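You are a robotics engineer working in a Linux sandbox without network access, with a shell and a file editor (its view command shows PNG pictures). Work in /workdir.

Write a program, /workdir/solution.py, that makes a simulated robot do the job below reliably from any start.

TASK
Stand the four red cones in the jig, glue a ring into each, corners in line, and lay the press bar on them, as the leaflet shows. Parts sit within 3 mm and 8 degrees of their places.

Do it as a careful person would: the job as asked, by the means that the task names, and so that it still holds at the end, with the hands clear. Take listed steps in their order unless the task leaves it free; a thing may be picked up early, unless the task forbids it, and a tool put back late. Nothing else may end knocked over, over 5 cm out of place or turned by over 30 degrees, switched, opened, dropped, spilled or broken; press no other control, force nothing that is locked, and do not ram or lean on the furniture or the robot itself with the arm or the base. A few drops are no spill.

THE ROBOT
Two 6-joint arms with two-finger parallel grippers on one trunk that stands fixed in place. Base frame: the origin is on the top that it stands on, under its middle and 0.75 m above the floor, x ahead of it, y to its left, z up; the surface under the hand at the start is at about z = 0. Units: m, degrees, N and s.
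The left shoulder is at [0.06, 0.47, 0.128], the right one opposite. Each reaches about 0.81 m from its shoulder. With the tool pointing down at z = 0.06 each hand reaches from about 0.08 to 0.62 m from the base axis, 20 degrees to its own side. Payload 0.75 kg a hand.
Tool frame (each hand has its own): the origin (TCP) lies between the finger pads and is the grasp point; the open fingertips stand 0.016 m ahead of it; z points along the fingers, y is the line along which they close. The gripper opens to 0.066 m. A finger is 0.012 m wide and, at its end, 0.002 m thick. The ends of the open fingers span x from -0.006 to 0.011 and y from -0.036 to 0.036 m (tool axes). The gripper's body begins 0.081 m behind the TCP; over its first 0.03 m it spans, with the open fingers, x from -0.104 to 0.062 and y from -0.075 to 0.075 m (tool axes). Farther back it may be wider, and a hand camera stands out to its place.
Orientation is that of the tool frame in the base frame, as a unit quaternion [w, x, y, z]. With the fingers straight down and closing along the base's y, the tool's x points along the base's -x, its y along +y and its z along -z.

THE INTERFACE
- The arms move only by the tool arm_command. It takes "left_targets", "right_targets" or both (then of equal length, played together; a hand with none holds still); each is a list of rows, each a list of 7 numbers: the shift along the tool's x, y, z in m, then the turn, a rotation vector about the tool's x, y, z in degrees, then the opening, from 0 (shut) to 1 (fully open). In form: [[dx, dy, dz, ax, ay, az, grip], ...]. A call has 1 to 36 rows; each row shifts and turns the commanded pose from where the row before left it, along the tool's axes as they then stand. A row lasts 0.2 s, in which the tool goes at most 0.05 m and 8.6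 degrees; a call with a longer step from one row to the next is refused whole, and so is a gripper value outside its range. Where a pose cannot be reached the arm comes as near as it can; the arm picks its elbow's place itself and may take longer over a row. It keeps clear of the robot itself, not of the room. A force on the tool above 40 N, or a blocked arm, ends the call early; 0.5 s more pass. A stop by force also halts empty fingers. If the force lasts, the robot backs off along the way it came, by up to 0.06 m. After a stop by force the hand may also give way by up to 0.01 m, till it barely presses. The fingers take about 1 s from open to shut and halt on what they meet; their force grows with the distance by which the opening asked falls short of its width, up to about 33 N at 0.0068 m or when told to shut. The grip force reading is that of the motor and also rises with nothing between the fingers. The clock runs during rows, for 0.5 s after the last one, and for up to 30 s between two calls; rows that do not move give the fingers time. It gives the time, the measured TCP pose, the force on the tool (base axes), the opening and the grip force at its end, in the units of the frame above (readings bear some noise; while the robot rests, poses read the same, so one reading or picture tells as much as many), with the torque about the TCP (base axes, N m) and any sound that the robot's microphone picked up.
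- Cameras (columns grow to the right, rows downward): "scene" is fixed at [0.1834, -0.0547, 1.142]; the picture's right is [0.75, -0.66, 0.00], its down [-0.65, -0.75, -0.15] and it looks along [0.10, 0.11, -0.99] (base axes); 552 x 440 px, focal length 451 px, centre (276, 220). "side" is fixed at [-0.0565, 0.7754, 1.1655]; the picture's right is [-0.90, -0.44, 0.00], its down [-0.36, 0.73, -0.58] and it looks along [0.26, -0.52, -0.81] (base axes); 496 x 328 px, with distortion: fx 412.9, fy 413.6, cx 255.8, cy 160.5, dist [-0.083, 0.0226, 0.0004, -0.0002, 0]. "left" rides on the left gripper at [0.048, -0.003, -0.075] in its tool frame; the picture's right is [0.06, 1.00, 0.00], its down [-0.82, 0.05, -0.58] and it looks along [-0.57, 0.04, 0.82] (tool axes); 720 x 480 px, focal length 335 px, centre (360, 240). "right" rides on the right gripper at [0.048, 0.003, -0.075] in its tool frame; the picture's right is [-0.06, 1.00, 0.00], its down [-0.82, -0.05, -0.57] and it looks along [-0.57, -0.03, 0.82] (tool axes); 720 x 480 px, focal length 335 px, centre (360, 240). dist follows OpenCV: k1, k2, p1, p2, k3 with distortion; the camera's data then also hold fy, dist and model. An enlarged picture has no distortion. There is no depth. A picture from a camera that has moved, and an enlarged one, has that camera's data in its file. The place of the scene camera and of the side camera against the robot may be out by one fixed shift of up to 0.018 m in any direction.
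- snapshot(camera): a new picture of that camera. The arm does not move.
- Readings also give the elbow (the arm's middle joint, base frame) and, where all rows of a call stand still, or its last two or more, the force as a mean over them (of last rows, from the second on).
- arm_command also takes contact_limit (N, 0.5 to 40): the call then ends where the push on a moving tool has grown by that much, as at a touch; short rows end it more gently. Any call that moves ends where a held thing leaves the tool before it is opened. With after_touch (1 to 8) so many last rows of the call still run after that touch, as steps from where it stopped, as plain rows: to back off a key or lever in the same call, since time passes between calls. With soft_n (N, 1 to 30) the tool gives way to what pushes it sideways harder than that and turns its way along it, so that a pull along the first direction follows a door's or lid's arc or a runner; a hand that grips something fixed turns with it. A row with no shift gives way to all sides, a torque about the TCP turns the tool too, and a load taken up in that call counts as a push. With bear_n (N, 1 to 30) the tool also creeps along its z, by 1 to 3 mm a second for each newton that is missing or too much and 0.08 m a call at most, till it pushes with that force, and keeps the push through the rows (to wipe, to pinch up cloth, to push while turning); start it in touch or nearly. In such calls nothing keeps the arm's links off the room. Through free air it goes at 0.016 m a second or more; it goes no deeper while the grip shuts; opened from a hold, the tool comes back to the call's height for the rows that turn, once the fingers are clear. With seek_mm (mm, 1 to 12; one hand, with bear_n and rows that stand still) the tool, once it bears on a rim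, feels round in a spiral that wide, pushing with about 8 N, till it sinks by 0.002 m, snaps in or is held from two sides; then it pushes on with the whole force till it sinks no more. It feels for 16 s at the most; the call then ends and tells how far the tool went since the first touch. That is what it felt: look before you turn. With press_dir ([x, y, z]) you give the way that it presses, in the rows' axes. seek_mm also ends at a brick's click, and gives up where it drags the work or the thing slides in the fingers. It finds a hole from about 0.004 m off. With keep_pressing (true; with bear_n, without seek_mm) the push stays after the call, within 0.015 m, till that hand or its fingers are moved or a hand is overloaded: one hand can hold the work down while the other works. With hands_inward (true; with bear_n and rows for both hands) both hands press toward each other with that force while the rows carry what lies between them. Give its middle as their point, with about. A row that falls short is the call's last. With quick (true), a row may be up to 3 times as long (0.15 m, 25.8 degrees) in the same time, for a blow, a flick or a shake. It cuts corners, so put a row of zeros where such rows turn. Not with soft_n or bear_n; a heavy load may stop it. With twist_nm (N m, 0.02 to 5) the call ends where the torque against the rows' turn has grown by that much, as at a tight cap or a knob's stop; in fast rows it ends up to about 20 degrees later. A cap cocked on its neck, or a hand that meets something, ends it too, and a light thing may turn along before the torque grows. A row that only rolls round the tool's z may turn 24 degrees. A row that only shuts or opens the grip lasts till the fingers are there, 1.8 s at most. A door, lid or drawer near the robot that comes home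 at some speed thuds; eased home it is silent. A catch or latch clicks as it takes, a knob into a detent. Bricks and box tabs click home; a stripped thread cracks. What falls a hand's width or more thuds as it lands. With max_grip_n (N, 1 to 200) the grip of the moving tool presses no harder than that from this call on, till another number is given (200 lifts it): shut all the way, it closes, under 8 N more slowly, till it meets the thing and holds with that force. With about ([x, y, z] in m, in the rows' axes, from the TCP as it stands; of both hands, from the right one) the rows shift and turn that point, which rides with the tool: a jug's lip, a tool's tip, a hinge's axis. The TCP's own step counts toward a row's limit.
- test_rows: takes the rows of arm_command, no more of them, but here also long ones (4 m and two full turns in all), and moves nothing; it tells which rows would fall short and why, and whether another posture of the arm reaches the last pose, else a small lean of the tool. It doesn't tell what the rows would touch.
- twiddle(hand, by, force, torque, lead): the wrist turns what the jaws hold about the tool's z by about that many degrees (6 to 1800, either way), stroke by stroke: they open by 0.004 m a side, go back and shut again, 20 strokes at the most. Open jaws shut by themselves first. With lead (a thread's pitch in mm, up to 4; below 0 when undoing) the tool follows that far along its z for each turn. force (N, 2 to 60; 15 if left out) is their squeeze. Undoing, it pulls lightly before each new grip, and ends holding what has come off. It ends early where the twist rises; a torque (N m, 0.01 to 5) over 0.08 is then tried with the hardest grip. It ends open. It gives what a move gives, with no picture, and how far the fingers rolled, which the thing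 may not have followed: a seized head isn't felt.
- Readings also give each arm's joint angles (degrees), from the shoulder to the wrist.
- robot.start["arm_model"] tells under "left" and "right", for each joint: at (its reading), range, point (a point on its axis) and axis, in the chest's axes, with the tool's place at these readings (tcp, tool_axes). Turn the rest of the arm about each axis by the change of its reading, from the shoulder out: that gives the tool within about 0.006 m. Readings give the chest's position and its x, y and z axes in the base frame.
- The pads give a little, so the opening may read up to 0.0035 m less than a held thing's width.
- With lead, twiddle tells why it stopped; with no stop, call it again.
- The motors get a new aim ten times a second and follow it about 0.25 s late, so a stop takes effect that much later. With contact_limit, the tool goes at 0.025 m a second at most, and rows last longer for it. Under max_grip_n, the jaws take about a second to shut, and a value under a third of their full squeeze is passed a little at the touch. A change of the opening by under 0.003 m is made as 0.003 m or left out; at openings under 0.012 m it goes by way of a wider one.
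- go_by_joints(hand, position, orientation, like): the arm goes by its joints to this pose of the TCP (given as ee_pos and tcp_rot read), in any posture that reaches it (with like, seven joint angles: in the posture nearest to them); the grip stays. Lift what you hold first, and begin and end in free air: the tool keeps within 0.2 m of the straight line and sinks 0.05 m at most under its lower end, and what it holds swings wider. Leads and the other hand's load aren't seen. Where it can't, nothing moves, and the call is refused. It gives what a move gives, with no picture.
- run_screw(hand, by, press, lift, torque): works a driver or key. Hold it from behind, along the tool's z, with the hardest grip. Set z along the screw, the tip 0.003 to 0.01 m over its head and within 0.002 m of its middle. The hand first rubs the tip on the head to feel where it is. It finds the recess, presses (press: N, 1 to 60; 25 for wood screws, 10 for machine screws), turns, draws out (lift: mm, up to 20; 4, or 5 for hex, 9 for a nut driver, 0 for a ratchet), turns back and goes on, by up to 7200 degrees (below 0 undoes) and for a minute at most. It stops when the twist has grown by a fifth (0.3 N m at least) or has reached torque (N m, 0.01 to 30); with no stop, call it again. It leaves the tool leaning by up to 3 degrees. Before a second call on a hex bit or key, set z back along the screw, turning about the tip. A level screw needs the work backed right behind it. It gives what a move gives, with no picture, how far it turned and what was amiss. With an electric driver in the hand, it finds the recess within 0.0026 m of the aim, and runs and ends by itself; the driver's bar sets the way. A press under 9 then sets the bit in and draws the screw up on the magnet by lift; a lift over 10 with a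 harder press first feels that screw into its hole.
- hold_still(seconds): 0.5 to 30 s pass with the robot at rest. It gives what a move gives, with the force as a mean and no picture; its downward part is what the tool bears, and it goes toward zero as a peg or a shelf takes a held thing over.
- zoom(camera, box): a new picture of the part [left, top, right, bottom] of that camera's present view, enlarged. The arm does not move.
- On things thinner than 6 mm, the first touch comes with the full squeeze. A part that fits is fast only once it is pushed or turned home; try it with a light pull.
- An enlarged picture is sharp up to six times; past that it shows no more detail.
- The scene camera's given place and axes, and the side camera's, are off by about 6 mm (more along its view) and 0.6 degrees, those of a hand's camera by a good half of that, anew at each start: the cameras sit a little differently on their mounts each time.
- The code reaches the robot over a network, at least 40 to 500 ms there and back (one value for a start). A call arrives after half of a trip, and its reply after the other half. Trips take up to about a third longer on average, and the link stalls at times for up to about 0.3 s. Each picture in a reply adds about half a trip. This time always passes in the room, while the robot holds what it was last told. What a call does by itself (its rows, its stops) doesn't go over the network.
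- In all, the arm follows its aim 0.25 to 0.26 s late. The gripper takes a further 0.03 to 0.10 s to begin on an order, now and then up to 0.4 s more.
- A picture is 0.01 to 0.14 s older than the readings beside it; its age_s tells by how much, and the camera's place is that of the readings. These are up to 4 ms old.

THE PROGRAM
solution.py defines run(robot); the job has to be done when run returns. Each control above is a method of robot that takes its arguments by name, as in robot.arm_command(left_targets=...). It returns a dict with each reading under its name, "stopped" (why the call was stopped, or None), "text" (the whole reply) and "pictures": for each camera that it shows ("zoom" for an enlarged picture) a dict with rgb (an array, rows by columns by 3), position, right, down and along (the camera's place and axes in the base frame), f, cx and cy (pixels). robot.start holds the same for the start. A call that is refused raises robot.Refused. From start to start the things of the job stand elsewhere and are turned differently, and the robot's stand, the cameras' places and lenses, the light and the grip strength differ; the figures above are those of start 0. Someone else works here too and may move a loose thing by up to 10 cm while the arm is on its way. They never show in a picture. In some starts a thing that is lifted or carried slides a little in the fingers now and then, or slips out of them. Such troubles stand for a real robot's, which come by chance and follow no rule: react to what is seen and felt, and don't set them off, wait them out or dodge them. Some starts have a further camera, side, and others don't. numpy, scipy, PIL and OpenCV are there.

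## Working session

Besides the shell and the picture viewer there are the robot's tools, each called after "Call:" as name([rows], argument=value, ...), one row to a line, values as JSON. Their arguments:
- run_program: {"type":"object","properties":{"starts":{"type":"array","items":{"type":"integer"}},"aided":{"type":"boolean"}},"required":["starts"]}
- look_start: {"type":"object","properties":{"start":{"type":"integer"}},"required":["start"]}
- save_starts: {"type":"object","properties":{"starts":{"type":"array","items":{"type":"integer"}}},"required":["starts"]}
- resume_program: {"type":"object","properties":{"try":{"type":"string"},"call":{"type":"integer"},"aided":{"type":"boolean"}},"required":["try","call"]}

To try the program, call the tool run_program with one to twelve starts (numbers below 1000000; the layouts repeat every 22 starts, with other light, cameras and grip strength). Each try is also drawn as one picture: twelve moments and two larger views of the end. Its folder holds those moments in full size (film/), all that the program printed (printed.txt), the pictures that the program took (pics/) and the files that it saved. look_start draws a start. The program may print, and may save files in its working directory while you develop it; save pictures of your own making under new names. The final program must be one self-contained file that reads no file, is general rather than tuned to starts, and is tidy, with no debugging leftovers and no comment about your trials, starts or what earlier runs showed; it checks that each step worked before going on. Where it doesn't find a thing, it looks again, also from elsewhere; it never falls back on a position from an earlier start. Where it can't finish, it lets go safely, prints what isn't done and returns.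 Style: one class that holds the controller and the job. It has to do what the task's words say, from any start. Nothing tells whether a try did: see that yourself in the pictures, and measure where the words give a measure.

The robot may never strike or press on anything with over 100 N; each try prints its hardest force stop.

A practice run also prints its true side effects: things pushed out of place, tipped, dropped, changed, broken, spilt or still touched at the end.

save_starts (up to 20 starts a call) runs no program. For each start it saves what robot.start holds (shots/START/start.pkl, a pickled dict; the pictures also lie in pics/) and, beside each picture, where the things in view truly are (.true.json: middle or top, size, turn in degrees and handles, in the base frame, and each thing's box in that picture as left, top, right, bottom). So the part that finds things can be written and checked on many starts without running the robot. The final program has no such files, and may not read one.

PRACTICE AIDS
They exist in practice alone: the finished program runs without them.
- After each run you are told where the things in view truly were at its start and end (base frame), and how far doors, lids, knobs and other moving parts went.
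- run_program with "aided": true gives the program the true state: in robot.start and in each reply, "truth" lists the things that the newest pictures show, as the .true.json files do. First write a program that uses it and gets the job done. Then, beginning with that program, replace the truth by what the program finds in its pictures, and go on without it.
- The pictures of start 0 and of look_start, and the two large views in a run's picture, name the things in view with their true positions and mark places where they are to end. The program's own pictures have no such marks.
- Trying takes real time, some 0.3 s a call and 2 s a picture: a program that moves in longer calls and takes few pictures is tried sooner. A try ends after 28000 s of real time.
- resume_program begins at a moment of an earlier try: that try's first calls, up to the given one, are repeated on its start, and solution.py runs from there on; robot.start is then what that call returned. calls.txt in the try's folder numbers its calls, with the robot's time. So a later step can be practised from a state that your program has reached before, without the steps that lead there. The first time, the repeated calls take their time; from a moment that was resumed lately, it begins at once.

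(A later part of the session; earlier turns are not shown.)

```bash
cd /workdir; sed -n 1,310p src/g_job.py
```

```text
    # ------------------------------------------------------------ finding things

    def park(self, *hands):
        for hand in hands:
            if abs(self.joints(hand) - PARKED).max() > 5:
                self.swing(hand, PARKED)
            if self.arms[hand].adrift:
                self.realign(hand)

    def check_seat(self, name):
        """Counts a part as seated if it has been seen close enough to a seat; tells whether."""
        label = label_of(name)
        for socket in range(KINDS[label].count if label in SEAT_HEIGHT else 0):
            for seat in seats_of(label, socket):
                miss = inv(seat) @ self.seen_from("jig", name)
                if norm(miss[:3, 3] / [1, 1, 2]) < 0.004 and norm(rotvec(miss)) < 7:
                    self.set_node(name, "jig", seat, spread(0.3, 0.3, 0.5, 0.4, 0.4, 0.4))
                    self.seated[label, socket] = name
                    if label == "ring" and self.last_let_go > self.fresh_until[socket] + 5:
                        self.unglued.append(socket)
                    return True
        return False

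    def close_up(self, name):
        return self.zoom("scene", carry(self.place(name), kind_of(name).balls[:, :3]))

    def review(self):
        """The scene camera tells which loose things have gone from their places, and where to."""
        view = self.snapshot("scene")
        if "jig" in self.nodes:
            self.observe(view, "jig")
        for name in self.loose():
            self.add_doubt(name, 0.01 * self.nodes[name].wander)
            if not self.observe(view, name) and self.observe(self.close_up(name), name) is False:
                self.forget(name)
        for label in KINDS:
            self.discover(view, label)

    def look_down(self, spot):
        """Takes a hand's camera above a spot, from a side that varies; gives its view."""
        column = np.array([[*spot[:2], height, 0] for height in np.arange(0.01, 0.15, 0.01)])
        top, options = column[self.room_round(column) < 0.015][-1, :3], []
        for hand, yaw, pitch in itertools.product(SIDE, range(-120, 121, 30), (-40, -25, -10, 10)):
            tool = pose(top, tool_axes(yaw, pitch)) @ pose((0.013, 0, -0.19))
            cost = self.strain(hand, [tool]) + 60 * self.random.random()
            if cost < np.inf:
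                eye = Record(frame=tool @ CAMERA_MOUNT[hand], balls=np.zeros((0, 4)))
                cost += self.effort(hand, tool) - 100 * self.is_free(eye, spot)
                options.append((cost, hand, tool))
        if options:
            _, hand, tool = min(options, key=lambda option: option[0])
            self.park(other_hand(hand))
            self.travel(hand, tool)
            return self.snapshot(hand)

    def search(self, label):
        """Looks from above for missing things: where their colour shows, and then all over."""
        last, looked = self.last_seen.get(label, LOOKOUTS[0]), []
        aims = sorted(enumerate(self.spots(self.snapshot("scene"), label)[:5]),
                      key=lambda pair: 0.05 * pair[0] + norm(pair[1] - last))
        aims = [spot for _, spot in aims] + [last * [1, 1, 0], *LOOKOUTS]
        while self.missing(label) and aims and len(looked) < 14:
            looked.append(aims.pop(0))
            overview = self.look_closely("scene", looked[-1], KINDS[label].span + 0.03)
            view = self.look_down(looked[-1])
            if view:
                if "jig" in self.nodes:
                    self.observe(view, "jig")
                self.discover(view, label)
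                for spot in self.spots(view, label)[:3]:
                    if norm(pixel_of(view, spot) - pixel_of(view, looked[-1])) < 110:
                        if self.missing(label):
                            self.discover_tumbled(view, overview, label, spot)
                    elif (norm(spot - looked, axis=1).min() > 0.06
                          and norm(spot - looked[-1]) < 0.25):
                        aims.insert(0, spot)
            if self.missing(label):
                self.park(*SIDE)

    def home_of(self, name):
        """Where, from the jig, a thing belongs on the bench: at first, where it is found."""
        return self.homes.setdefault(name, levelled(label_of(name), self.seen_from("jig", name)))

    def survey(self):
        """Looks with the scene camera, then with the hands', till all is found."""
        self.review()
        if self.missing(*KINDS):
            self.park(*SIDE)
            self.review()
        for label in KINDS:
            if self.missing(label):
                self.search(label)
            if self.missing("jig"):
                raise RuntimeError("the jig isn't to be found")
        for name in self.loose():
            self.home_of(name)
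            self.check_seat(name)

    def calibrate_arm(self, hand):
        """Finds how the arm's readings are out, from the bench as its camera sees it."""
        side = SIDE[hand]
        for spot, yaw, pitch in (((-0.03, 0.22, 0.24), -70, -5), ((0, 0.3, 0.2), 10, -25)):
            spot = self.place("jig")[:3, 3] + np.multiply(spot, [1, side, 1])
            self.travel(hand, pose(spot, tool_axes(yaw * side, pitch)))
            view = self.snapshot(hand)
            for name in self.things():
                self.observe(view, name)
        self.park(hand)

    # ------------------------------------------------------------ taking hold

    def way_in(self, hand, name, grasp, leave=0.0):
        """The cost of bringing the open hand round a thing and of lifting it.

        leave is the depth to which the hand may brush other things.
        The fingertips may rest on the bench only to get at the rim of an upturned ring.
        """
        tool = self.place(name) @ grasp
        upturned = label_of(name) == "ring" and self.place(name)[2, 2] < -0.9
        tips = lowest_point(fingertips(self.arms[hand].opening), tool) + 0.005 * upturned
        if tool[2, 2] > -0.2 or tips < 0.0005 - leave:
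            return np.inf
        tools = [tool @ pose(-STAND_OFF * Z), tool, lifted(hand, tool, 0.03)]
        return self.strain(hand, tools, (name, "bench"), leave=leave) + 100 * ramp(-tips, -0.003, 0)

    def best_grasp(self, names, grip, onward):
        """The easiest way to take one of some things; onward adds the cost of what follows."""
        options, best = [], Record(cost=np.inf)
        for hand, (awkward, style) in itertools.product(SIDE, grip.grasps):
            ways = []
            for name, (cost, yaw) in itertools.product(names, grip.turns):
                grasp = spin(yaw * Z) @ style
                cost += awkward + self.way_in(hand, name, grasp)
                if cost < np.inf:
                    cost += self.effort(hand, self.place(name) @ grasp)
                    ways.append(Record(cost=cost, hand=hand, name=name, grasp=grasp))
            options += sorted(ways, key=lambda way: way.cost)[:2]
        for way in sorted(options, key=lambda way: way.cost):
            if way.cost < best.cost:
                way.cost += onward(way.hand, way.name, way.grasp)
                best = min(best, way, key=lambda way: way.cost)
        if best.cost == np.inf:
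            self.away.add(names[0])
            raise RuntimeError(f"neither hand has a way to take the {names[0]}")
        return best.hand, best.name, best.grasp

    def effort(self, hand, tool):
        """A cost of a tool pose that takes long to reach or is far from the easiest posture."""
        joints = self.posture(hand, tool)
        if joints is None:
            return np.inf
        moves = abs(joints - self.joints(hand)).max()
        moves += abs(self.joints(other_hand(hand)) - PARKED).max()
        return 0.1 * abs(joints - PARKED).sum() + 0.3 * moves

    def reach_for(self, hand, name, grasp):
        """Brings the open hand round a thing, looking at it all the way in.

        Tells whether that worked: if the thing turns out to lie otherwise, the hand draws back.
        """
        arm, first = self.arms[hand], self.place(name) @ grasp
        aim, limit = first, self.way_in(hand, name, grasp) + 200
        alike = [spin(yaw * Z) @ grasp for _, yaw in GRIPS[label_of(name)].turns]
        self.travel(hand, aim @ pose(-STAND_OFF * Z))
        for step in range(3):
            seen = self.sees(hand, name) if step else self.sees(hand, name, "jig")
            planned = inv(first) @ self.place(name)
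            grasp = min(alike, key=lambda option: norm(rotvec(planned @ option)))
            change = to_twist(inv(aim) @ self.place(name) @ grasp)
            moved = norm(change[:3]) > 20 or norm(change[3:]) > (12 if step else 25)
            if not seen or moved or self.way_in(hand, name, grasp, 0.001 + 0.001 * step) > limit:
                break
            aim = self.place(name) @ grasp
            lift = max(0, 0.002 - lowest_point(fingertips(arm.opening), aim))
            if step == 0:
                self.glide(hand, aim @ pose(-0.032 * Z), speed=0.7)
            elif norm((self.place(hand) - raised(aim, lift))[:3, 3]) > 0.0022:
                self.settle(hand, raised(aim, lift), 2, tries=2)
            if step > 1 or step == 1 and self.time_left() < 22:
                if lift > 0.001:
                    self.glide(hand, raised(self.place(hand), -lift), speed=0.3)
                return True
        if step:
            arm.shunned.append(self.joints(hand))
            self.glide(hand, aim @ pose(-STAND_OFF * Z))
        if not seen:
            self.forget(name)
            self.discover(self.snapshot(hand), label_of(name))
            if name not in self.nodes:
                self.survey()
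        return False

    def astray(self, label=None):
        """The loose things that have to be put back, since they lie amiss or are hard to get at."""
        return [name for name in self.loose(label)
                if name in self.away or not is_at_rest(label_of(name), self.place(name))]

    def note_home(self, name):
        """A thing's home is where it is first taken from, unless someone has moved it since."""
        here = levelled(label_of(name), self.seen_from("jig", name))
        moved = norm((here - self.home_of(name))[:3, 3]) > 0.03
        if name not in self.astray() and (moved or name not in self.handled):
            self.homes[name] = here
        self.handled.add(name)

    def check_hold(self, hand, *others):
        """Looks at the load, which must still be held by the part by which it was taken."""
        arm = self.arms[hand]
        if not self.sees(hand, arm.load, *others):
            raise RuntimeError(f"the {arm.load} doesn't show in the hand")
        if arm.width < arm.least_width:
            raise RuntimeError(f"the {arm.load} has slid too far in the fingers")

    def pick(self, label, grip, among, onward):
        """Grips one among the things of a kind and lifts it clear; gives the hand."""
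        for hand in SIDE:
            self.set_grip(hand, grip.opening)
        for _ in range(5):
            if not among(label):
                raise RuntimeError(f"found no {label} to take")
            hand, name, grasp = self.best_grasp(among(label), grip, onward)
            self.park(other_hand(hand))
            if self.reach_for(hand, name, grasp):
                break
        else:
            raise RuntimeError(f"the {name} doesn't stay in one place")
        arm = self.arms[hand]
        self.note_home(name)
        self.set_grip(hand, 0, max_grip_n=grip.force)
        if not grip.widths[0] < arm.width < grip.widths[1]:
            self.forget(name)
            raise RuntimeError(f"the fingers missed the {name}")
        arm.load, arm.grasp, arm.least_width = name, self.seen_from(name, hand), grip.widths[0]
        self.away.add(name)
        self.hand_over(name, hand, spread(2, 2, 2, 1.5, 1.5, 1.5))
        tools = [lifted(hand, self.place(hand), height) for height in np.arange(0.02, 0.13, 0.015)]
        load = self.load_of(hand)
        clear = (tool for tool in tools if self.strain(hand, [tool], load=load) < np.inf)
        self.glide(hand, raised(next(clear, tools[0]), 0.01), speed=0.7)
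        self.check_hold(hand)
        return hand

    # ------------------------------------------------------------ setting down

    def best_seat(self, hand, name, grasp, socket):
        """The cost of the easiest seat for a thing held so, and that seat."""
        label, options = label_of(name), []
        grip, touched = GRIPS[label], (name, self.seated.get(("cone", socket)))
        for seat in seats_of(label, socket):
            tools = [raised(self.place("jig") @ seat, height) @ grasp
                     for height in np.linspace(grip.hover, grip.release, 3)]
            cost = self.strain(hand, tools, touched)
            if cost < np.inf:
                cost += self.way_back(hand, tools[-1], touched)[0] + self.effort(hand, tools[0])
            options.append((cost, seat))
        return min(options, key=lambda option: option[0])

    def seat_cost(self, socket, hand, name, grasp):
        return self.best_seat(hand, name, grasp, socket)[0]

    def fetch(self, label, socket):
        """Takes a thing of a kind; gives the hand and the seat to which it is to go."""
        hand = self.pick(label, GRIPS[label], self.loose, partial(self.seat_cost, socket))
        name, held = self.load_of(hand)
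        cost, seat = self.best_seat(hand, name, inv(held), socket)
        if cost == np.inf:
            raise RuntimeError(f"the {name} can't be brought to its seat as it is held")
        return hand, seat

    def tool_for(self, hand, seat, height):
        """The tool pose that holds the hand's load at a height above a pose on the jig."""
        return raised(self.place("jig") @ seat, height) @ inv(self.load_of(hand)[1])

    def look_at_load(self, hand):
        """The hand's camera looks, and the scene camera at the nozzle and at the bar's holes."""
        name = self.arms[hand].load
        self.check_hold(hand, "jig", *self.things("cone"))
        for point in carry(self.place(name), CLOSE_UPS.get(name, np.zeros((0, 3)))):
            self.look_closely("scene", point, 0.08, "jig", *self.things("cone"), name)

    def hover(self, hand, seat, height):
        self.travel(hand, self.tool_for(hand, seat, height))
        self.look_at_load(hand)

    def bring(self, hand, seat, height, within):
        """Moves the load to a height above a pose on the jig, till it is seen there."""
        for _ in range(4):
            self.settle(hand, self.tool_for(hand, seat, height), within)
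            self.look_at_load(hand)
            if self.miss(hand, self.tool_for(hand, seat, height)) < within + 1.5:
                break

    def way_back(self, hand, tool, touched):
        """The cost of the easiest way for the open hand to draw back, and that way."""
        ways = []
        for swing in (0, 15, -15, 30, -30):
            swung = pose(tool[:3, 3], turn(swing * Z) @ tool[:3, :3])
            way = between(tool, swung @ pose(-WITHDRAWAL * Z), 3)
            ways.append((self.strain(hand, way, touched) + abs(swing), way))
        return min(ways, key=lambda way: way[0])

    def let_go(self, hand, *touched):
        """Opens the hand and plans its way out; fingers that are caught in something rise first."""
        arm = self.arms[hand]
        opening, arm.load = arm.opening, None
        self.set_grip(hand, opening)
        for _ in range(4):
            if arm.width < opening - 0.003:
                self.set_grip(hand, max(arm.width - 0.003, 0))
```

```bash
cd /workdir; sed -n 310,610p src/g_job.py
```

```text
                self.set_grip(hand, max(arm.width - 0.003, 0))
                self.glide(hand, raised(self.place(hand), 0.003), speed=0.2)
                self.set_grip(hand, opening)
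        arm.way_out = self.way_back(hand, self.place(hand), touched)[1]

    def release(self, hand, socket, seat):
        """Lets the load drop into its seat, draws back and checks that it sits there."""
        name, self.last_let_go = self.arms[hand].load, self.clock
        self.set_node(name, "jig", seat, spread(2, 2, 3, 2, 2, 2))
        try:
            self.let_go(hand, name, self.seated.get(("cone", socket)))
            self.play(hand, self.retreat(hand, *self.arms[hand].way_out), 0.5)
            if not (self.sees(hand, name, "jig", *self.seated.values()) and self.check_seat(name)):
                raise RuntimeError(f"the {name} doesn't sit right")
        finally:
            if name not in self.seated.values():
                self.forget(name)

    def best_rest(self, hand, name, grasp):
        """The cost of the easiest way to set a thing down at or near its home, and its pose then.

        The hand returns to where it took the thing, however that has since been seen to sit in it.
        """
        label, arm, best = label_of(name), self.arms[hand], (np.inf, None)
        tool = self.place("jig") @ self.home_of(name) @ (arm.grasp if arm.load else grasp)
        home = levelled(label, tool @ inv(grasp)) @ inv(KINDS[label].rest)
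        ways = landings(label, grasp, arm.opening)
        shifts = [(0, 0), *itertools.product((0.025, 0.05, 0.1, 0.15, 0.25), range(0, 360, 45))]
        options = [(cost - ways[0][0] + 20000 * reach + 10 * min(abs(yaw), 60),
                    reach, bearing, yaw, landing)
                   for (cost, landing), (reach, bearing) in itertools.product(ways, shifts)
                   for yaw in range(-180, 180, 30 if reach > 0.05 else 15)]
        for cost, reach, bearing, yaw, landing in sorted(options, key=lambda option: option[0]):
            if cost < best[0]:
                place = home @ pose(reach * turn(bearing * Z)[:, 0], turn(yaw * Z)) @ landing
                cost += (label == "bottle") * 1000 * (norm(place[:2, 2]) - SIDE[hand] * place[1, 2])
                cost += self.strain(hand, [raised(place, height) @ grasp for height in (0.03, 0)],
                                    ["bench"], (name, inv(grasp)))
                if cost < best[0]:
                    cost += self.way_back(hand, place @ grasp, (name, "bench"))[0] / 4
                if cost < best[0]:
                    best = cost, inv(self.place("jig")) @ place
        return best

    def carry_home(self, hand):
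        """Takes the load to above the place where it is to be set down; gives that place."""
        name = self.arms[hand].load
        for step in range(3):
            cost, place = self.best_rest(hand, name, inv(self.load_of(hand)[1]))
            if cost == np.inf:
                raise RuntimeError(f"there is no room to set the {name} down")
            if not step or self.miss(hand, self.tool_for(hand, place, 0.03)) > 30:
                self.travel(hand, self.tool_for(hand, place, 0.03))
                self.sees(hand, name, "jig")
            else:
                break
        return place

    def set_down(self, hand, place):
        """Lowers the load to a place and lets it go. If it lands askew, it has to be found anew."""
        name = self.arms[hand].load
        tool = self.tool_for(hand, place, -0.001)
        self.glide(hand, tool)
        if self.miss(hand, tool) > 4:
            self.glide(hand, tool)
        self.set_on_bench(name, self.place(name), 4)
        self.let_go(hand, name, "bench")
        if name != "bottle" or norm((place - self.home_of(name))[:2, 3]) < 0.04:
            self.away.discard(name)
        if angle_between(place[:3, 2], self.seen_from("jig", name)[:3, 2]) > 14:
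            self.forget(name)
            self.upset = True

    # ------------------------------------------------------------ the steps

    def prepare(self):
        """Finds the things, and how the cameras and the arms are out."""
        for hand in SIDE:
            self.calibrate_camera(hand)
        self.park(*SIDE)
        self.survey()
        for hand in SIDE:
            self.calibrate_arm(hand)
        self.calibrated = True

    def stand_cone(self, socket):
        hand, seat = self.fetch("cone", socket)
        self.hover(hand, seat, GRIPS["cone"].hover)
        self.bring(hand, seat, 0.03, 3)
        self.settle(hand, self.tool_for(hand, seat, GRIPS["cone"].release), 2.5, tries=3)
        self.release(hand, socket, seat)

    def best_bead(self, hand, socket, grasp):
        """The cost of the easiest way to draw the nozzle along a seat, and the bottle's poses.

        The nozzle points at the middle of the stretch, so that it leans clear of the rim.
        """
        best, jig, cone = (np.inf, None), self.place("jig"), self.seated["cone", socket]
        spots = {direction: glue_spot(socket, direction) for direction in range(0, 360, 30)}
        for (first, last), tilt, yaw, roll in itertools.product(
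                ((-120, 120), (-60, 120), (-120, 60)), (25, 35, 45, 55), spots, range(-50, 51, 25)):
            arc = [(yaw + k) % 360 for k in range(first, last + 1, 30) if tilt < 50 or abs(k) <= 90]
            cost = (tilt - 25) ** 2 / 6 + 15 * (9 - len(arc))
            if cost < best[0]:
                axes = tool_axes(yaw, tilt, roll - heading(grasp[:3, 2]))
                bead = [pose(spots[direction], axes) @ inv(NOZZLE) for direction in arc]
                tools = list(jig @ bead @ grasp)
                tools = [raised(tools[len(tools) // 2], 0.04), *tools, raised(tools[-1], 0.04)]
                cost += self.effort(hand, tools[0])
            if cost < best[0]:
                cost += self.strain(hand, tools, [cone], ("bottle", inv(grasp)))
                best = min(best, (cost, bead), key=lambda option: option[0])
        return best

    def lay_bead(self, hand, socket, depth):
        """Draws the nozzle round most of a cone's seat, aimed a depth below it."""
        cost, bead = self.best_bead(hand, socket, inv(self.load_of(hand)[1]))
        if cost == np.inf:
            raise RuntimeError("the nozzle can't be brought to the seat")
        inward = (SOCKET_Y[socket] * Y - carry(bead[0], NOZZLE[:3, 3])) * [1, 1, 0]
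        first = pose(0.002 * inward / norm(inward)) @ bead[0]
        self.hover(hand, bead[len(bead) // 2], 0.03)
        self.bring(hand, first, 0.013, 2)
        self.settle(hand, self.tool_for(hand, first, 0), 2.5, 0.3, tries=2)
        stroke = [self.tool_for(hand, dab, -depth) for dab in bead[1:]]
        self.glide(hand, *stroke, speed=0.17, pressing=True)
        self.fresh_until[socket] = self.clock + OPEN_TIME
        self.arms[hand].way_out = [raised(self.place(hand), 0.035)]

    def glue_on(self, socket):
        """The area, in square mm, of the glue that shows on a cone's seat."""
        cone = self.seated["cone", socket]
        view = self.look_closely("scene", self.place(cone)[:3, 3], 0.05, cone)
        corners = np.array([glue_spot(socket, direction) for direction in range(30, 391, 60)])
        middle = np.linspace(corners[:-1], corners[1:], 32, endpoint=False).reshape(-1, 3)
        outward = (middle - SOCKET_Y[socket] * Y) * [1, 1, 0] / 0.0275
        seat = middle + np.arange(-4, 4.1)[:, None, None] / 1000 * outward
        pixels = pixel_of(view, carry(self.place("jig"), seat))
        return look_up(colour_map(view, "white"), pixels).sum()

    def put_glue(self, socket):
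        """Takes the bottle, lays a bead, deeper each time, till glue shows, and puts it back."""
        hand = self.pick("bottle", GRIPS["bottle"], self.loose,
                         lambda hand, _, grasp: self.best_bead(hand, socket, grasp)[0])
        for depth in (0.001, 0.003, 0.005):
            self.lay_bead(hand, socket, depth)
            place = self.carry_home(hand)
            if self.glue_on(socket) > 150:
                return self.set_down(hand, place)
        raise RuntimeError("no glue shows on the seat")

    def time_left(self):
        """The seconds for which glue that waits for its ring is still fresh."""
        return min((until - self.clock for socket, until in enumerate(self.fresh_until)
                    if until > self.clock and ("ring", socket) not in self.seated), default=np.inf)

    def check_fresh(self, socket, needed):
        if self.clock + needed > self.fresh_until[socket]:
            raise RuntimeError("the glue would be dry before the ring is in")

    def glue_ring(self, socket):
        """Puts glue on a cone's seat and sets a ring into it while the glue is fresh."""
        if not self.loose("ring"):
            raise RuntimeError("found no ring")
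        # Glue is only put on once a ring is known to be within reach.
        self.best_grasp(self.loose("ring"), GRIPS["ring"], partial(self.seat_cost, socket))
        self.put_glue(socket)
        hand, seat = self.fetch("ring", socket)
        self.check_fresh(socket, 6)
        self.hover(hand, seat, GRIPS["ring"].hover)
        if self.time_left() > 9:
            self.bring(hand, seat, 0.02, 4)
        bite = 0.016 - lowest_point(fingertips(self.arms[hand].width), inv(self.load_of(hand)[1]))
        self.settle(hand, self.tool_for(hand, seat, max(bite, RING_BITE) + 0.003), 2, 0.3, tries=2)
        self.check_fresh(socket, 0)
        self.release(hand, socket, seat)

    def put_back(self, label, attempt):
        """Takes up a thing that has gone astray and sets it down where, and as, it lay before."""
        grip = stray_grip(label, attempt)
        hand = self.pick(label, grip, self.astray, lambda *way: self.best_rest(*way)[0])
        self.set_down(hand, self.carry_home(hand))
        self.park(hand)

    def hole_misses(self):
        """Where the underside of each of the bar's holes is from the top of its pin."""
        holes = carry(self.seen_from("jig", "bar"), HOLES)
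        return holes - np.sign(holes[:, 1:2]) * PIN_Y * Y - PIN_TOP * Z

    def over_pins(self, within):
        return norm(self.hole_misses()[:, :2], axis=1).max() < within

    def thread_bar(self, hand, seat):
        """Lines the bar's holes up with the pins and lowers it; tells whether it went home."""
        for _ in range(10):
            self.glide(hand, self.tool_for(hand, seat, BAR_ON_PINS + 0.005), speed=0.3)
            if self.over_pins(0.0012):
                break
        self.look_at_load(hand)
        if not self.over_pins(0.0018):
            return False
        self.glide(hand, self.tool_for(hand, seat, BAR_ON_PINS - 0.011), speed=0.2)
        self.add_doubt("bar", spread(1.5, 0.3, 0.5, 1, 1, 2))
        self.look_at_load(hand)
        if self.hole_misses()[:, 2].max() > -0.003 or not self.over_pins(0.004):
            return False
        tool = self.tool_for(hand, seat, GRIPS["bar"].release)
        self.glide(hand, tool, speed=0.2)
        return self.miss(hand, tool) < 10

    def lay_bar(self):
        hand, seat = self.fetch("bar", 0)
        self.hover(hand, seat, GRIPS["bar"].hover)
        self.bring(hand, seat, BAR_ON_PINS + 0.012, 2)
        if not any(self.thread_bar(hand, seat) for _ in range(10)):
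            raise RuntimeError("the bar doesn't go onto the pins")
        self.release(hand, 0, seat)

    # ------------------------------------------------------------ the job

    def left_to_do(self):
        """The steps of the task that aren't done, in their order, each with what it is called."""
        cones = [(f"stand a cone in socket {socket + 1}", partial(self.stand_cone, socket))
                 for socket in range(4) if ("cone", socket) not in self.seated]
        rings = [(f"glue a ring into cone {socket + 1}", partial(self.glue_ring, socket))
                 for socket in RING_ORDER if ("ring", socket) not in self.seated]
        bar = [("lay the press bar on the rings", self.lay_bar)]
        return cones + rings + ([] if ("bar", 0) in self.seated else bar)

    def chores(self):
        """The steps that tidy up, each with what it is called."""
        texts = {name: f"put the {name} back" for name in self.astray() + self.missing("bottle")}
        return [(text, partial(self.put_back, label_of(name), self.tries[text]))
                for name, text in texts.items()]

    def recover(self):
        """Draws the hands back from what they were at, sets down their loads and parks them."""
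        self.take_readings(self.robot.hold_still(seconds=1.0))
        for hand, arm in self.arms.items():
            if arm.load:
                self.play(hand, self.retreat(hand, lifted(hand, self.place(hand), 0.05)), 0.5)
                self.set_down(hand, self.carry_home(hand))
            elif arm.grip == 0 or self.gaps(hand, self.joints(hand)).min() < MARGIN:
                self.let_go(hand, *self.things(), "bench")
        self.park(*SIDE)

    def attempt(self, action):
        """Tells whether an action went through."""
        try:
            action()
        except (RuntimeError, LookupError, ValueError, self.robot.Refused) as trouble:
            print("Trouble:", trouble)
            return False
        return True

    def clear_hands(self):
        for _ in range(3):
            if self.attempt(self.recover):
                break

    def next_step(self):
        """Looks at the bench and takes a step: first a chore, unless it was tried in vain."""
        if any(arm.grip == 0 for arm in self.arms.values()):
            self.recover()
        if not self.calibrated:
            self.prepare()
        self.survey()
        chores, steps = self.chores(), self.left_to_do()[:1]
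        self.upset = bool(chores)
        if chores or steps:
            text, step = min(chores + steps,
                             key=lambda entry: self.tries[entry[0]] - 2 * (entry in chores))
            self.tries[text] += 1
            step()
            if (text, step) in steps:
                self.tries.clear()

    def work(self):
        """Takes step after step till the job is done, and tells of whatever isn't."""
        self.take_readings(self.robot.hold_still(seconds=0.5))
        for _ in range(MOST_STEPS):
            if (self.left_to_do() or self.chores()) and not self.attempt(self.next_step):
                self.upset = True
                self.clear_hands()
        self.clear_hands()
        for text, _ in self.left_to_do() + self.chores():
            print("Not done:", text)
        for socket in self.unglued:
            print(f"Not done: the ring of cone {socket + 1} fell in where there was no fresh glue")


def run(robot):
    Assembly(robot).work()
```

```bash
cd /workdir; cat dev/harness.py; cat dev/ed.py; cat dev/x17.py; cat lg; ./lg 058_start74 170 | grep -nE "FOUND|FORGET|TROUBLE|STOP|TUMBLE|SEAT|AGE|rest" | head -120
```

```text
# ================= development harness (not part of the final program)
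import time, pickle, traceback, copy, os
np.set_printoptions(precision=2, suppress=True, linewidth=200)
LOG = open('log.txt', 'w')
def P(*a):
    print(*a, file=LOG, flush=True)
def overlay(view, items, blockers=()):
    im = np.clip(255 * (view.rgb[..., ::-1] * 0.8) ** 0.8, 0, 255).astype(np.uint8).copy()
    for parts, rel, bl, col in items:
        e = visible_edges(view, parts, rel, bl, 3)
        for u in project(view, carry(rel, e.points)): cv2.circle(im, (int(u[0]), int(u[1])), 0, col, -1)
    return im
class Counting:
    def __init__(s, robot):
        s.robot = robot; s.start = robot.start; s.Refused = robot.Refused; s.n = 0; s.t = robot.start.get('time_s', 0); s.truth = robot.start.get('truth'); s.last = robot.start
    def __getattr__(s, k):
        f = getattr(s.robot, k)
        def g(**kw):
            r = f(**kw); s.n += 1; s.t = r.get('time_s', s.t); s.last = r
            if r.get('truth'): s.truth = r['truth']
            if r.get('stopped'): P('   STOP', r['stopped'], '|', r['text'][:600].replace('\n', ' / '))
            elif k == 'arm_command':
                extra = [l for l in r['text'].split('\n') if not any(w in l.split(':')[0] for w in ('left_', 'right_', 'chest', 'time_s'))]
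                if extra and extra != getattr(Counting, 'seen', None): Counting.seen = extra; P('   TEXT', extra)
            return r
        return g
CEN = {'cone': (0, 0, -.0495), 'ring': (0, 0, .008), 'bottle': (0, 0, .054), 'bar': (0, 0, .024)}
class Dev(Assembly):
    def __init__(s, robot):
        s.robot = robot
        if 'scene' in robot.start.get('pictures', {}) and robot.start.get('time_s', 1) < .5: super().__init__(robot)
    def tag(s): return f'[{s.robot.n} {s.robot.t:.0f}s]'
    def absorb(s, camera, name, fit, wanted=True):
        before = s.seen_from(camera, name); odd = s.weigh(camera, name, fit)[2]
        ok = super().absorb(camera, name, fit, wanted)
        msg = ''
        k = name.split()[0]
        if s.robot.truth and k in CEN:
            c = carry(s.place(name), CEN[k]); T = [t for t in s.robot.truth if k in t['name']]
            if T:
                b = min(T, key=lambda t: norm(c - t['centre'])); msg = f"truth err {(c - b['centre']) * 1e3} yaw {b['yaw']} tilt {b['tilt']}"
        P(s.tag(), ' fit', camera[:5], name, f'sh {fit.share:.2f} n {fit.count} odd {odd:.0f} d', to_twist(inv(before) @ s.seen_from(camera, name)).round(1), 'local', to_twist(s.nodes[name].local).round(1) if s.nodes[name].parent else '', msg, '' if ok else 'REFUSED')
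        return ok
    def observe(s, view, name, wanted=False):
        r = super().observe(view, name, wanted)
        if r is False: P(s.tag(), ' MISS', view.camera, name)
        view.drawn = getattr(view, 'drawn', []) + [(kind_of(name).parts, s.seen_from(view.camera, name), s.blockers(view, name), (0, 255, 0) if r else (0, 0, 255))]
        cv2.imwrite(f'o{view.n:03d}_{view.source}.jpg', overlay(view, view.drawn))
        return r
    def view_of(s, camera, picture):
        v = super().view_of(camera, picture); v.n = s.robot.n
        if camera in SIDE: P(s.tag(), ' creep', to_twist(inv(s.arms[camera].tool) @ camera_pose(picture) @ inv(CAMERA_MOUNT[camera])))
        return v
    def match_resting(s, camera, label, spot):
        f = super().match_resting(camera, label, spot); P(s.tag(), ' spot', camera, label, spot[:2] * 1e3, f'{f.share:.2f} {f.count} m {f.merit:.2f}'); return f
    def match_tumbled(s, view, label, spot):
        t = time.process_time(); fs = super().match_tumbled(view, label, spot)
        P(s.tag(), ' TUMBLE', label, spot[:2] * 1e3, [f'{f.share:.2f}/{f.count}/{f.merit:.2f}/t{angle_between((view.frame @ f.relative)[:3, 2], Z):.0f}' for f in fs[:4]], f'cpu {time.process_time() - t:.1f}'); return fs
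    def discover_tumbled(s, view, overview, label, spot):
        name = s.missing(label)[0]; super().discover_tumbled(view, overview, label, spot)
        if name in s.nodes: F = s.place(name); P(s.tag(), ' FOUND', name, carry(F, CEN[label]) * 1e3, 'on jig', carry(s.seen_from('jig', name), CEN[label]) * 1e3, f'tilt {angle_between(F[:3, 2], Z):.0f} head {heading(F[:, 2]):.0f} rest', is_at_rest(label, F))
    def look_down(s, spot):
        P(s.tag(), ' LOOK', spot * 1e3); return super().look_down(spot)
    def play(s, hand, path, speed, pressing=False):
        a = s.arms[hand]; lean = a.lean.copy(); q0 = s.joints(hand)
        super().play(hand, path, speed, pressing)
        e = s.joints(hand) - path[-1]; T = chain(hand, path[-1])[-1]
        P(s.tag(), hand[0], 'q', s.joints(hand).round(0), 'dq', (path[-1] - q0).round(1), 'e', e.round(2), 'flip', ((a.lean - lean) / 2).astype(int), 'mm', ((chain(hand, s.joints(hand))[-1] - T)[:3, 3] * 1e3).round(1), f'w {a.width * 1e3:.1f}')
    def set_grip(s, hand, opening, **kw):
        n = s.robot.n; super().set_grip(hand, opening, **kw)
        if n != s.robot.n: P(s.tag(), 'grip', hand, opening, kw, s.arms[hand].width, s.robot.last[hand + '_finger_force'])
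    def route(s, hand, start, goal):
        t = time.process_time(); p = super().route(hand, start, goal)
        P(s.tag(), ' route', len(p), f'gap {s.gaps(hand, p, load=s.load_of(hand)).min() * 1e3:.0f} cpu {time.process_time() - t:.1f}'); return p
    def best_bead(s, hand, socket, grasp):
        t = time.process_time(); c, d = super().best_bead(hand, socket, grasp); B = d[0] if d else np.eye(4); P(s.tag(), f' bead {hand[0]} s{socket} c{c:.0f} az{heading(B[:,2]):.0f} t{angle_between(B[:3,2],-Z):.0f} h{heading((B@grasp)[:,2]):.0f} cpu {time.process_time() - t:.1f}'); return c, d
    def best_rest(s, hand, name, grasp):
        t = time.process_time(); c, p = super().best_rest(hand, name, grasp); P(s.tag(), f' rest {hand} {name} c{c:.0f}', None if p is None else to_twist(inv(s.homes[name]) @ p).round(), f'cpu {time.process_time() - t:.1f}'); return c, p
    def check_fresh(s, socket, needed):
        P(s.tag(), f' AGE s{socket} {s.clock - s.fresh_until[socket] + OPEN_TIME:.1f} needed {needed}'); super().check_fresh(socket, needed)
    def check_seat(s, name):
        F = s.seen_from('jig', name); k = label_of(name); r = super().check_seat(name)
        if k in SEAT_HEIGHT and F[2, 3] > .08: P(s.tag(), ' SEAT', name, min((to_twist(inv(seat) @ F) for j in range(4) for seat in seats_of(k, j)), key=norm).round(1), r)
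        return r
    def forget(s, name):
        P(s.tag(), ' FORGET', name); super().forget(name)
    def attempt(s, action):
        def g():
            try: action()
            except (RuntimeError, s.robot.Refused) as e: P(s.tag(), '!! TROUBLE', e); raise
            except Exception: P(s.tag(), '!! TROUBLE BUG', traceback.format_exc()); print(traceback.format_exc()[-500:]); raise
        return super().attempt(g)
    def best_grasp(s, names, grip, onward):
        t = time.process_time(); h, n, g = super().best_grasp(names, grip, onward); T = s.place(n) @ g
        P(s.tag(), ' grasp', h, n, s.place(n)[:3, 3] * 1e3, f'head {heading(-T[:,0] if T[2,2] < -.99 else T[:,2]):.0f} slant {angle_between(T[:3,2],-Z):.0f} on thing {angle_between(g[:3,2],-Z):.0f} at {g[2,3]*1e3:.0f} tips {lowest_point(fingertips(.066), T)*1e3:.0f} cpu {time.process_time() - t:.1f}'); return h, n, g
    def glue_on(s, k):
        d = super().glue_on(k); P(s.tag(), f' GLUE {k} area {d:.0f} pic {s.robot.n}'); return d
    def hole_misses(s):
        m = super().hole_misses(); t = (m * 1e3).round(1).tolist()
        if t != getattr(Dev, 'hm', None): Dev.hm = t; P(s.tag(), ' HOLES', t)
        return m
    def glide(s, hand, *tools, **kw):
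        super().glide(hand, *tools, **kw); L = s.arms[hand].load
        if L and 'jig' in s.nodes:
            F = s.seen_from('jig', L) @ (NOZZLE if L == 'bottle' else np.eye(4)); k = 0 if L == 'bar' else SOCKET_Y[np.argmin(abs(SOCKET_Y - F[1, 3]))]
            P(s.tag(), ' AT', L, (F[:3, 3] - [0, k, SEAT_HEIGHT.get(label_of(L), .1165)]) * 1e3, 'rot', rotvec(F), f'miss {s.miss(hand, tools[-1]):.1f} F', s.robot.last.get(hand + '_wrist_force'))
    def checkpoint(s, label):
        pickle.dump({k: v for k, v in s.__dict__.items() if k != 'robot'}, open(f'cp_{label}.pkl', 'wb')); P(s.tag(), 'CHECKPOINT', label, 'call', s.robot.n)
        P('   offsets', {h: a.offsets for h, a in s.arms.items()})
    def restore(s, path):
        s.__dict__.update(pickle.load(open(path, 'rb')))
        st = path.split('_start')[1].split('/')[0]
        s.robot.start = {**s.robot.start, 'pictures': {c: {**__import__('json').load(open(f'{os.path.dirname(path)}/pics/000_{c}.json')), 'rgb': cv2.imread(f'{os.path.dirname(path)}/pics/000_{c}.png')} for c in ('scene', 'left', 'right')}} if not hasattr(s, 'lenses') else s.robot.start
        if not hasattr(s, 'lenses'): s.lenses = {c: lens_of(p) for c, p in s.robot.start['pictures'].items()}
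        for a in s.arms.values(): a.opening = getattr(a, 'opening', .066); a.adrift = getattr(a, 'adrift', False)
        if 'left_ee_pos' in s.robot.start: s.take_readings(s.robot.start)
for _n in [n for n in ('prepare', 'pick', 'stand_cone', 'lay_bead', 'glue_ring', 'lay_bar', 'recover', 'set_down', 'put_back', 'search') if hasattr(Assembly, n)]:
    def _wrap(_n=_n):
        def f(s, *a, **k):
            P(s.tag(), '==', _n, [x for x in a if isinstance(x, (str, int))])
            r = getattr(Assembly, _n)(s, *a, **k)
            if _n not in ('set_down', 'lay_bead'): s.checkpoint(f'{s.robot.n:03d}_{_n}')
            return r
        setattr(Dev, _n, f)
    _wrap()
def run(robot):
    job = Dev(Counting(robot))
    try: main(job)
    except Exception: P(traceback.format_exc()); print(traceback.format_exc()[-400:])
    P(job.tag(), 'END cpu', time.process_time())
def main(job): job.work()
def sub(f,a,b,n=1):
    f=f if '/' in f else [x for x in __import__('glob').glob('/workdir/src/*.py') if x.split('/')[-1][0]==f][0]
    s=open(f).read(); assert s.count(a)>=1,(f,a); open(f,'w').write(s.replace(a,b) if n==0 else s.replace(a,b,n))
def cut(f,a,b,new):
    """replace from the start of a up to (not including) b"""
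    f=f if '/' in f else [x for x in __import__('glob').glob('/workdir/src/*.py') if x.split('/')[-1][0]==f][0]
    s=open(f).read(); i=s.index(a); j=s.index(b,i+len(a)) if b else len(s); open(f,'w').write(s[:i]+new+s[j:])
def main(job):
    job.restore('/workdir/runs/046_start49/cp_312_recover.pkl')
    job.work()
#!/bin/bash
# lg run [width]
grep -v -e creep -e TEXT /workdir/runs/$1/log.txt | sed -e 's/  */ /g' -e 's/\[ /[/g' -e 's/ \]/]/g' | cut -c1-${2:-170}
110:[48 68s] SEAT cone 1 [0. -0.2 0.6 2.2 0.2 0.8] True
160:[71 101s] SEAT cone 3 [-0.2 0.2 0.3 1.3 0.3 0.5] True
209:[92 134s] SEAT cone 2 [-0.1 0. -0.2 1.2 -0.4 0.3] True
255:[111 167s] SEAT cone 4 [0.1 -0.9 0.3 1.2 0.3 -0.9] True
326:[137 230s] rest right bottle c14 [-0. -0. -1. 1. 1. 1.] cpu 0.0
331:[139 237s] rest right bottle c13 [-0. -0. -1. 1. 1. 1.] cpu 0.0
353:[151 254s] AGE s3 24.0 needed 6
366:[157 264s] AGE s3 34.7 needed 0
371:[160 268s] SEAT ring 1 [-0.1 0.7 -0.3 -0.5 -0.4 1.6] True
426:[182 318s] rest right bottle c14 [-0. -0. 0. -1. -1. 1.] cpu 0.0
431:[184 326s] rest right bottle c15 [-0. -0. 0. -1. -1. 1.] cpu 0.0
455:[197 345s] AGE s2 26.6 needed 6
469:[202 353s] AGE s2 35.2 needed 0
477:[205 356s] SEAT ring 2 [-1. -1.3 -0.6 -0.3 -0.4 1.3] True
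533:[226 404s] rest right bottle c8 [0. -0. 1. -0. -0. 1.] cpu 0.0
538:[228 410s] rest right bottle c9 [0. -0. -0. -0. -0. 1.] cpu 0.0
560:[240 429s] AGE s1 24.8 needed 6
578:[246 440s] AGE s1 36.6 needed 0
588:[249 444s] SEAT ring 4 [0. 0. 0.5 -0. -0.3 1.7] True
625: STOP stopped in row 4 (right hand): the held thing left the tool; the commanded pose is now the measured one | time_s: 484.4 / left_ee_pos: [0.2907, 0.4723, 0.3888] / le
626:[262 486s] FORGET bottle
627:[262 486s] !! TROUBLE the bottle slipped out of the fingers
645:[271 498s] TUMBLE bottle [350. -336.] ['0.67/38/0.36/t4', '0.59/34/0.37/t4', '0.64/37/0.34/t8', '0.66/38/0.32/t4'] cpu 33.2
648:[271 498s] FOUND bottle [350.67 -335.28 58.01] on jig [72.33 -302.53 59.29] tilt 7 head -118 rest False
655:[273 531s] rest right bottle c0 [0. -0. -0. -0. -0. 1.] cpu 0.0
660:[275 540s] FORGET bottle
674:[283 548s] TUMBLE bottle [350. -336.] ['0.64/37/0.35/t5', '0.56/32/0.39/t3', '0.66/38/0.33/t7', '0.66/39/0.31/t8'] cpu 30.4
677:[283 548s] FOUND bottle [350.89 -335.52 57.58] on jig [72.58 -302.78 58.89] tilt 7 head -129 rest False
680:[283 548s] rest right bottle c0 [0. -0. -0. -0. -0. 1.] cpu 0.0
685:[285 580s] FORGET bottle
699:[293 589s] TUMBLE bottle [358. -332.] ['0.73/69/0.29/t0', '0.71/67/0.29/t0', '0.71/67/0.29/t0', '0.72/68/0.27/t0'] cpu 31.5
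702:[293 589s] FOUND bottle [350.75 -337.77 54.] on jig [72.49 -305.13 55.28] tilt 0 head -87 rest True
705:[293 589s] rest right bottle c0 [0. -0. -0. -0. -0. 1.] cpu 0.0
714:[298 628s] FORGET bottle
727:[306 636s] TUMBLE bottle [350. -336.] ['0.82/47/0.36/t7', '0.74/43/0.39/t8', '0.79/46/0.36/t8', '0.76/44/0.37/t9'] cpu 30.9
730:[306 636s] FOUND bottle [350.79 -339. 56.35] on jig [72.6 -306.46 57.67] tilt 9 head 108 rest False
733:[306 636s] rest right bottle c69 [0. -0. -0. -0. -0. 1.] cpu 0.0
734:[306 636s] rest right bottle c197 [0. -0. -15. -0. -0. 1.] cpu 0.0
735:[306 636s] rest right bottle c0 [0. -0. -0. -0. -0. 1.] cpu 0.0
740:[308 668s] FORGET bottle
754:[316 677s] TUMBLE bottle [350. -336.] ['0.71/41/0.33/t8', '0.64/37/0.36/t4', '0.69/41/0.32/t10', '0.67/38/0.32/t7'] cpu 29.9
757:[316 677s] FOUND bottle [350.6 -335.21 58.13] on jig [72.42 -302.66 59.43] tilt 7 head -122 rest False
760:[316 677s] rest right bottle c4 [0. -0. -0. -0. -0. 1.] cpu 0.0
761:[316 677s] rest right bottle c188 [0. -0. -0. -0. -0. 1.] cpu 0.0
766:[318 710s] FORGET bottle
780:[326 718s] TUMBLE bottle [350. -336.] ['0.71/40/0.32/t8', '0.70/40/0.32/t6', '0.69/41/0.30/t8', '0.74/43/0.28/t8'] cpu 32.9
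783:[326 718s] FOUND bottle [350.31 -337.36 54.01] on jig [72.14 -304.77 55.33] tilt 0 head 93 rest True
786:[326 718s] !! TROUBLE the bottle doesn't stay in one place
801:[332 757s] rest right bottle c52 [0. -0. -0. -0. -0. 1.] cpu 0.0
802:[332 757s] rest right bottle c256 [0. -0. -15. -0. -0. 1.] cpu 0.0
803:[332 757s] rest right bottle c0 [0. -0. -0. -0. -0. 1.] cpu 0.0
808:[334 762s] FORGET bottle
822:[342 770s] TUMBLE bottle [350. -336.] ['0.69/41/0.32/t8', '0.72/41/0.31/t8', '0.73/43/0.29/t7', '0.59/34/0.37/t4'] cpu 35.7
825:[342 770s] FOUND bottle [350.82 -335.17 57.54] on jig [72.64 -302.56 58.85] tilt 8 head -123 rest False
828:[342 770s] rest right bottle c0 [0. -0. -0. -0. -0. 1.] cpu 0.0
834:[344 803s] FORGET bottle
848:[352 812s] TUMBLE bottle [350. -336.] ['0.60/34/0.39/t3', '0.60/34/0.38/t3', '0.60/34/0.38/t3', '0.60/34/0.37/t3'] cpu 34.7
851:[352 812s] FOUND bottle [349.94 -336.81 54.01] on jig [71.89 -304.24 55.36] tilt 0 head -5 rest True
854:[352 812s] rest right bottle c259 [0. -0. -15. -0. -0. 1.] cpu 0.0
855:[352 812s] rest right bottle c494 [0. -0. -30. -0. -0. 1.] cpu 0.1
856:[352 812s] rest right bottle c52 [0. -0. -0. -0. -0. 1.] cpu 0.0
857:[352 812s] rest right bottle c0 [0. -0. -0. -0. -0. 1.] cpu 0.0
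863:[354 845s] FORGET bottle
877:[362 854s] TUMBLE bottle [350. -336.] ['0.66/38/0.33/t3', '0.61/36/0.31/t9', '0.61/35/0.32/t8', '0.59/34/0.33/t7'] cpu 34.8
885:[366 890s] TUMBLE bottle [350. -336.] ['0.74/43/0.37/t6', '0.75/44/0.36/t8', '0.73/43/0.36/t8', '0.72/42/0.36/t8'] cpu 30.9
888:[366 890s] FOUND bottle [350.14 -334.8 57.67] on jig [72.03 -302.21 58.94] tilt 8 head -120 rest False
891:[366 890s] rest right bottle c0 [0. -0. -0. -0. -0. 1.] cpu 0.0
897:[368 924s] FORGET bottle
910:[376 933s] TUMBLE bottle [346. -332.] ['0.67/39/0.35/t17', '0.66/39/0.35/t20', '0.70/40/0.33/t16', '0.67/38/0.34/t22'] cpu 33.7
913:[376 933s] FOUND bottle [345.9 -333.06 55.69] on jig [67.86 -300.41 56.97] tilt 16 head -39 rest False
916:[376 933s] rest right bottle c50 [0. -0. -0. -0. -0. 1.] cpu 0.0
917:[376 933s] rest right bottle c256 [0. -0. -15. -0. -0. 1.] cpu 0.0
918:[376 933s] rest right bottle c0 [0. -0. -0. -0. -0. 1.] cpu 0.0
929:[383 974s] FORGET bottle
943:[391 981s] TUMBLE bottle [350. -336.] ['0.69/40/0.34/t8', '0.71/41/0.33/t8', '0.70/39/0.31/t9', '0.64/37/0.33/t4'] cpu 36.4
946:[391 981s] FOUND bottle [350.6 -335.22 57.61] on jig [72.4 -302.69 58.9] tilt 7 head -122 rest False
949:[391 981s] !! TROUBLE the bottle doesn't stay in one place
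963:[396 1019s] rest right bottle c0 [0. -0. -0. -0. -0. 1.] cpu 0.0
978:[406 1042s] !! TROUBLE the bottle doesn't show in the hand
981:[408 1047s] rest right bottle c0 [0. -0. -0. -0. -0. 1.] cpu 0.0
985:[410 1049s] rest right bottle c0 [0. -0. -36. -4. -15. 1.] cpu 0.0
1047:[434 1113s] rest right bottle c7 [0. -0. 3. 1. 3. 1.] cpu 0.0
1052:[436 1119s] rest right bottle c6 [-0. -0. 4. 1. 3. 1.] cpu 0.0
1074:[448 1137s] AGE s0 24.0 needed 6
1089:[453 1147s] AGE s0 34.1 needed 0
1099:[456 1151s] SEAT ring 3 [-0.9 0.3 -0.7 -0.8 -0. 1.5] True
1127: STOP stopped in row 6 (right hand): the held thing left the tool; the commanded pose is now the measured one | time_s: 1175.6 / left_ee_pos: [0.2909, 0.4727, 0.3885] / l
1128:[472 1177s] FORGET bar
1129:[472 1177s] !! TROUBLE the bar slipped out of the fingers
1146:[482 1190s] TUMBLE bar [394. -36.] ['0.68/243/0.30/t2', '0.68/244/0.29/t2', '0.70/192/0.33/t29', '0.57/202/0.25/t3'] cpu 14.2
1149:[482 1190s] FOUND bar [403.58 -20.26 24.03] on jig [125.16 12.07 24.3] tilt 0 head -152 rest True
1154:[482 1190s] rest left bar c26 [-0. -0. 0. -0. 0. 0.] cpu 0.0
1155:[482 1190s] rest right bar c58 [-0. -0. 0. -0. 0. 0.] cpu 0.0
1156:[482 1190s] rest left bar c46 [-0. -0. 0. -0. 0. 0.] cpu 0.0
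1174:[492 1220s] rest left bar c21 [-0. -0. 0. 1. -0. 0.] cpu 0.0
1179:[494 1222s] rest left bar c21 [-0. -0. 0. 1. -0. 0.] cpu 0.0
1268:[532 1271s] SEAT bar [-1. 0.7 -1.7 -0.3 0.3 2.9] True
```

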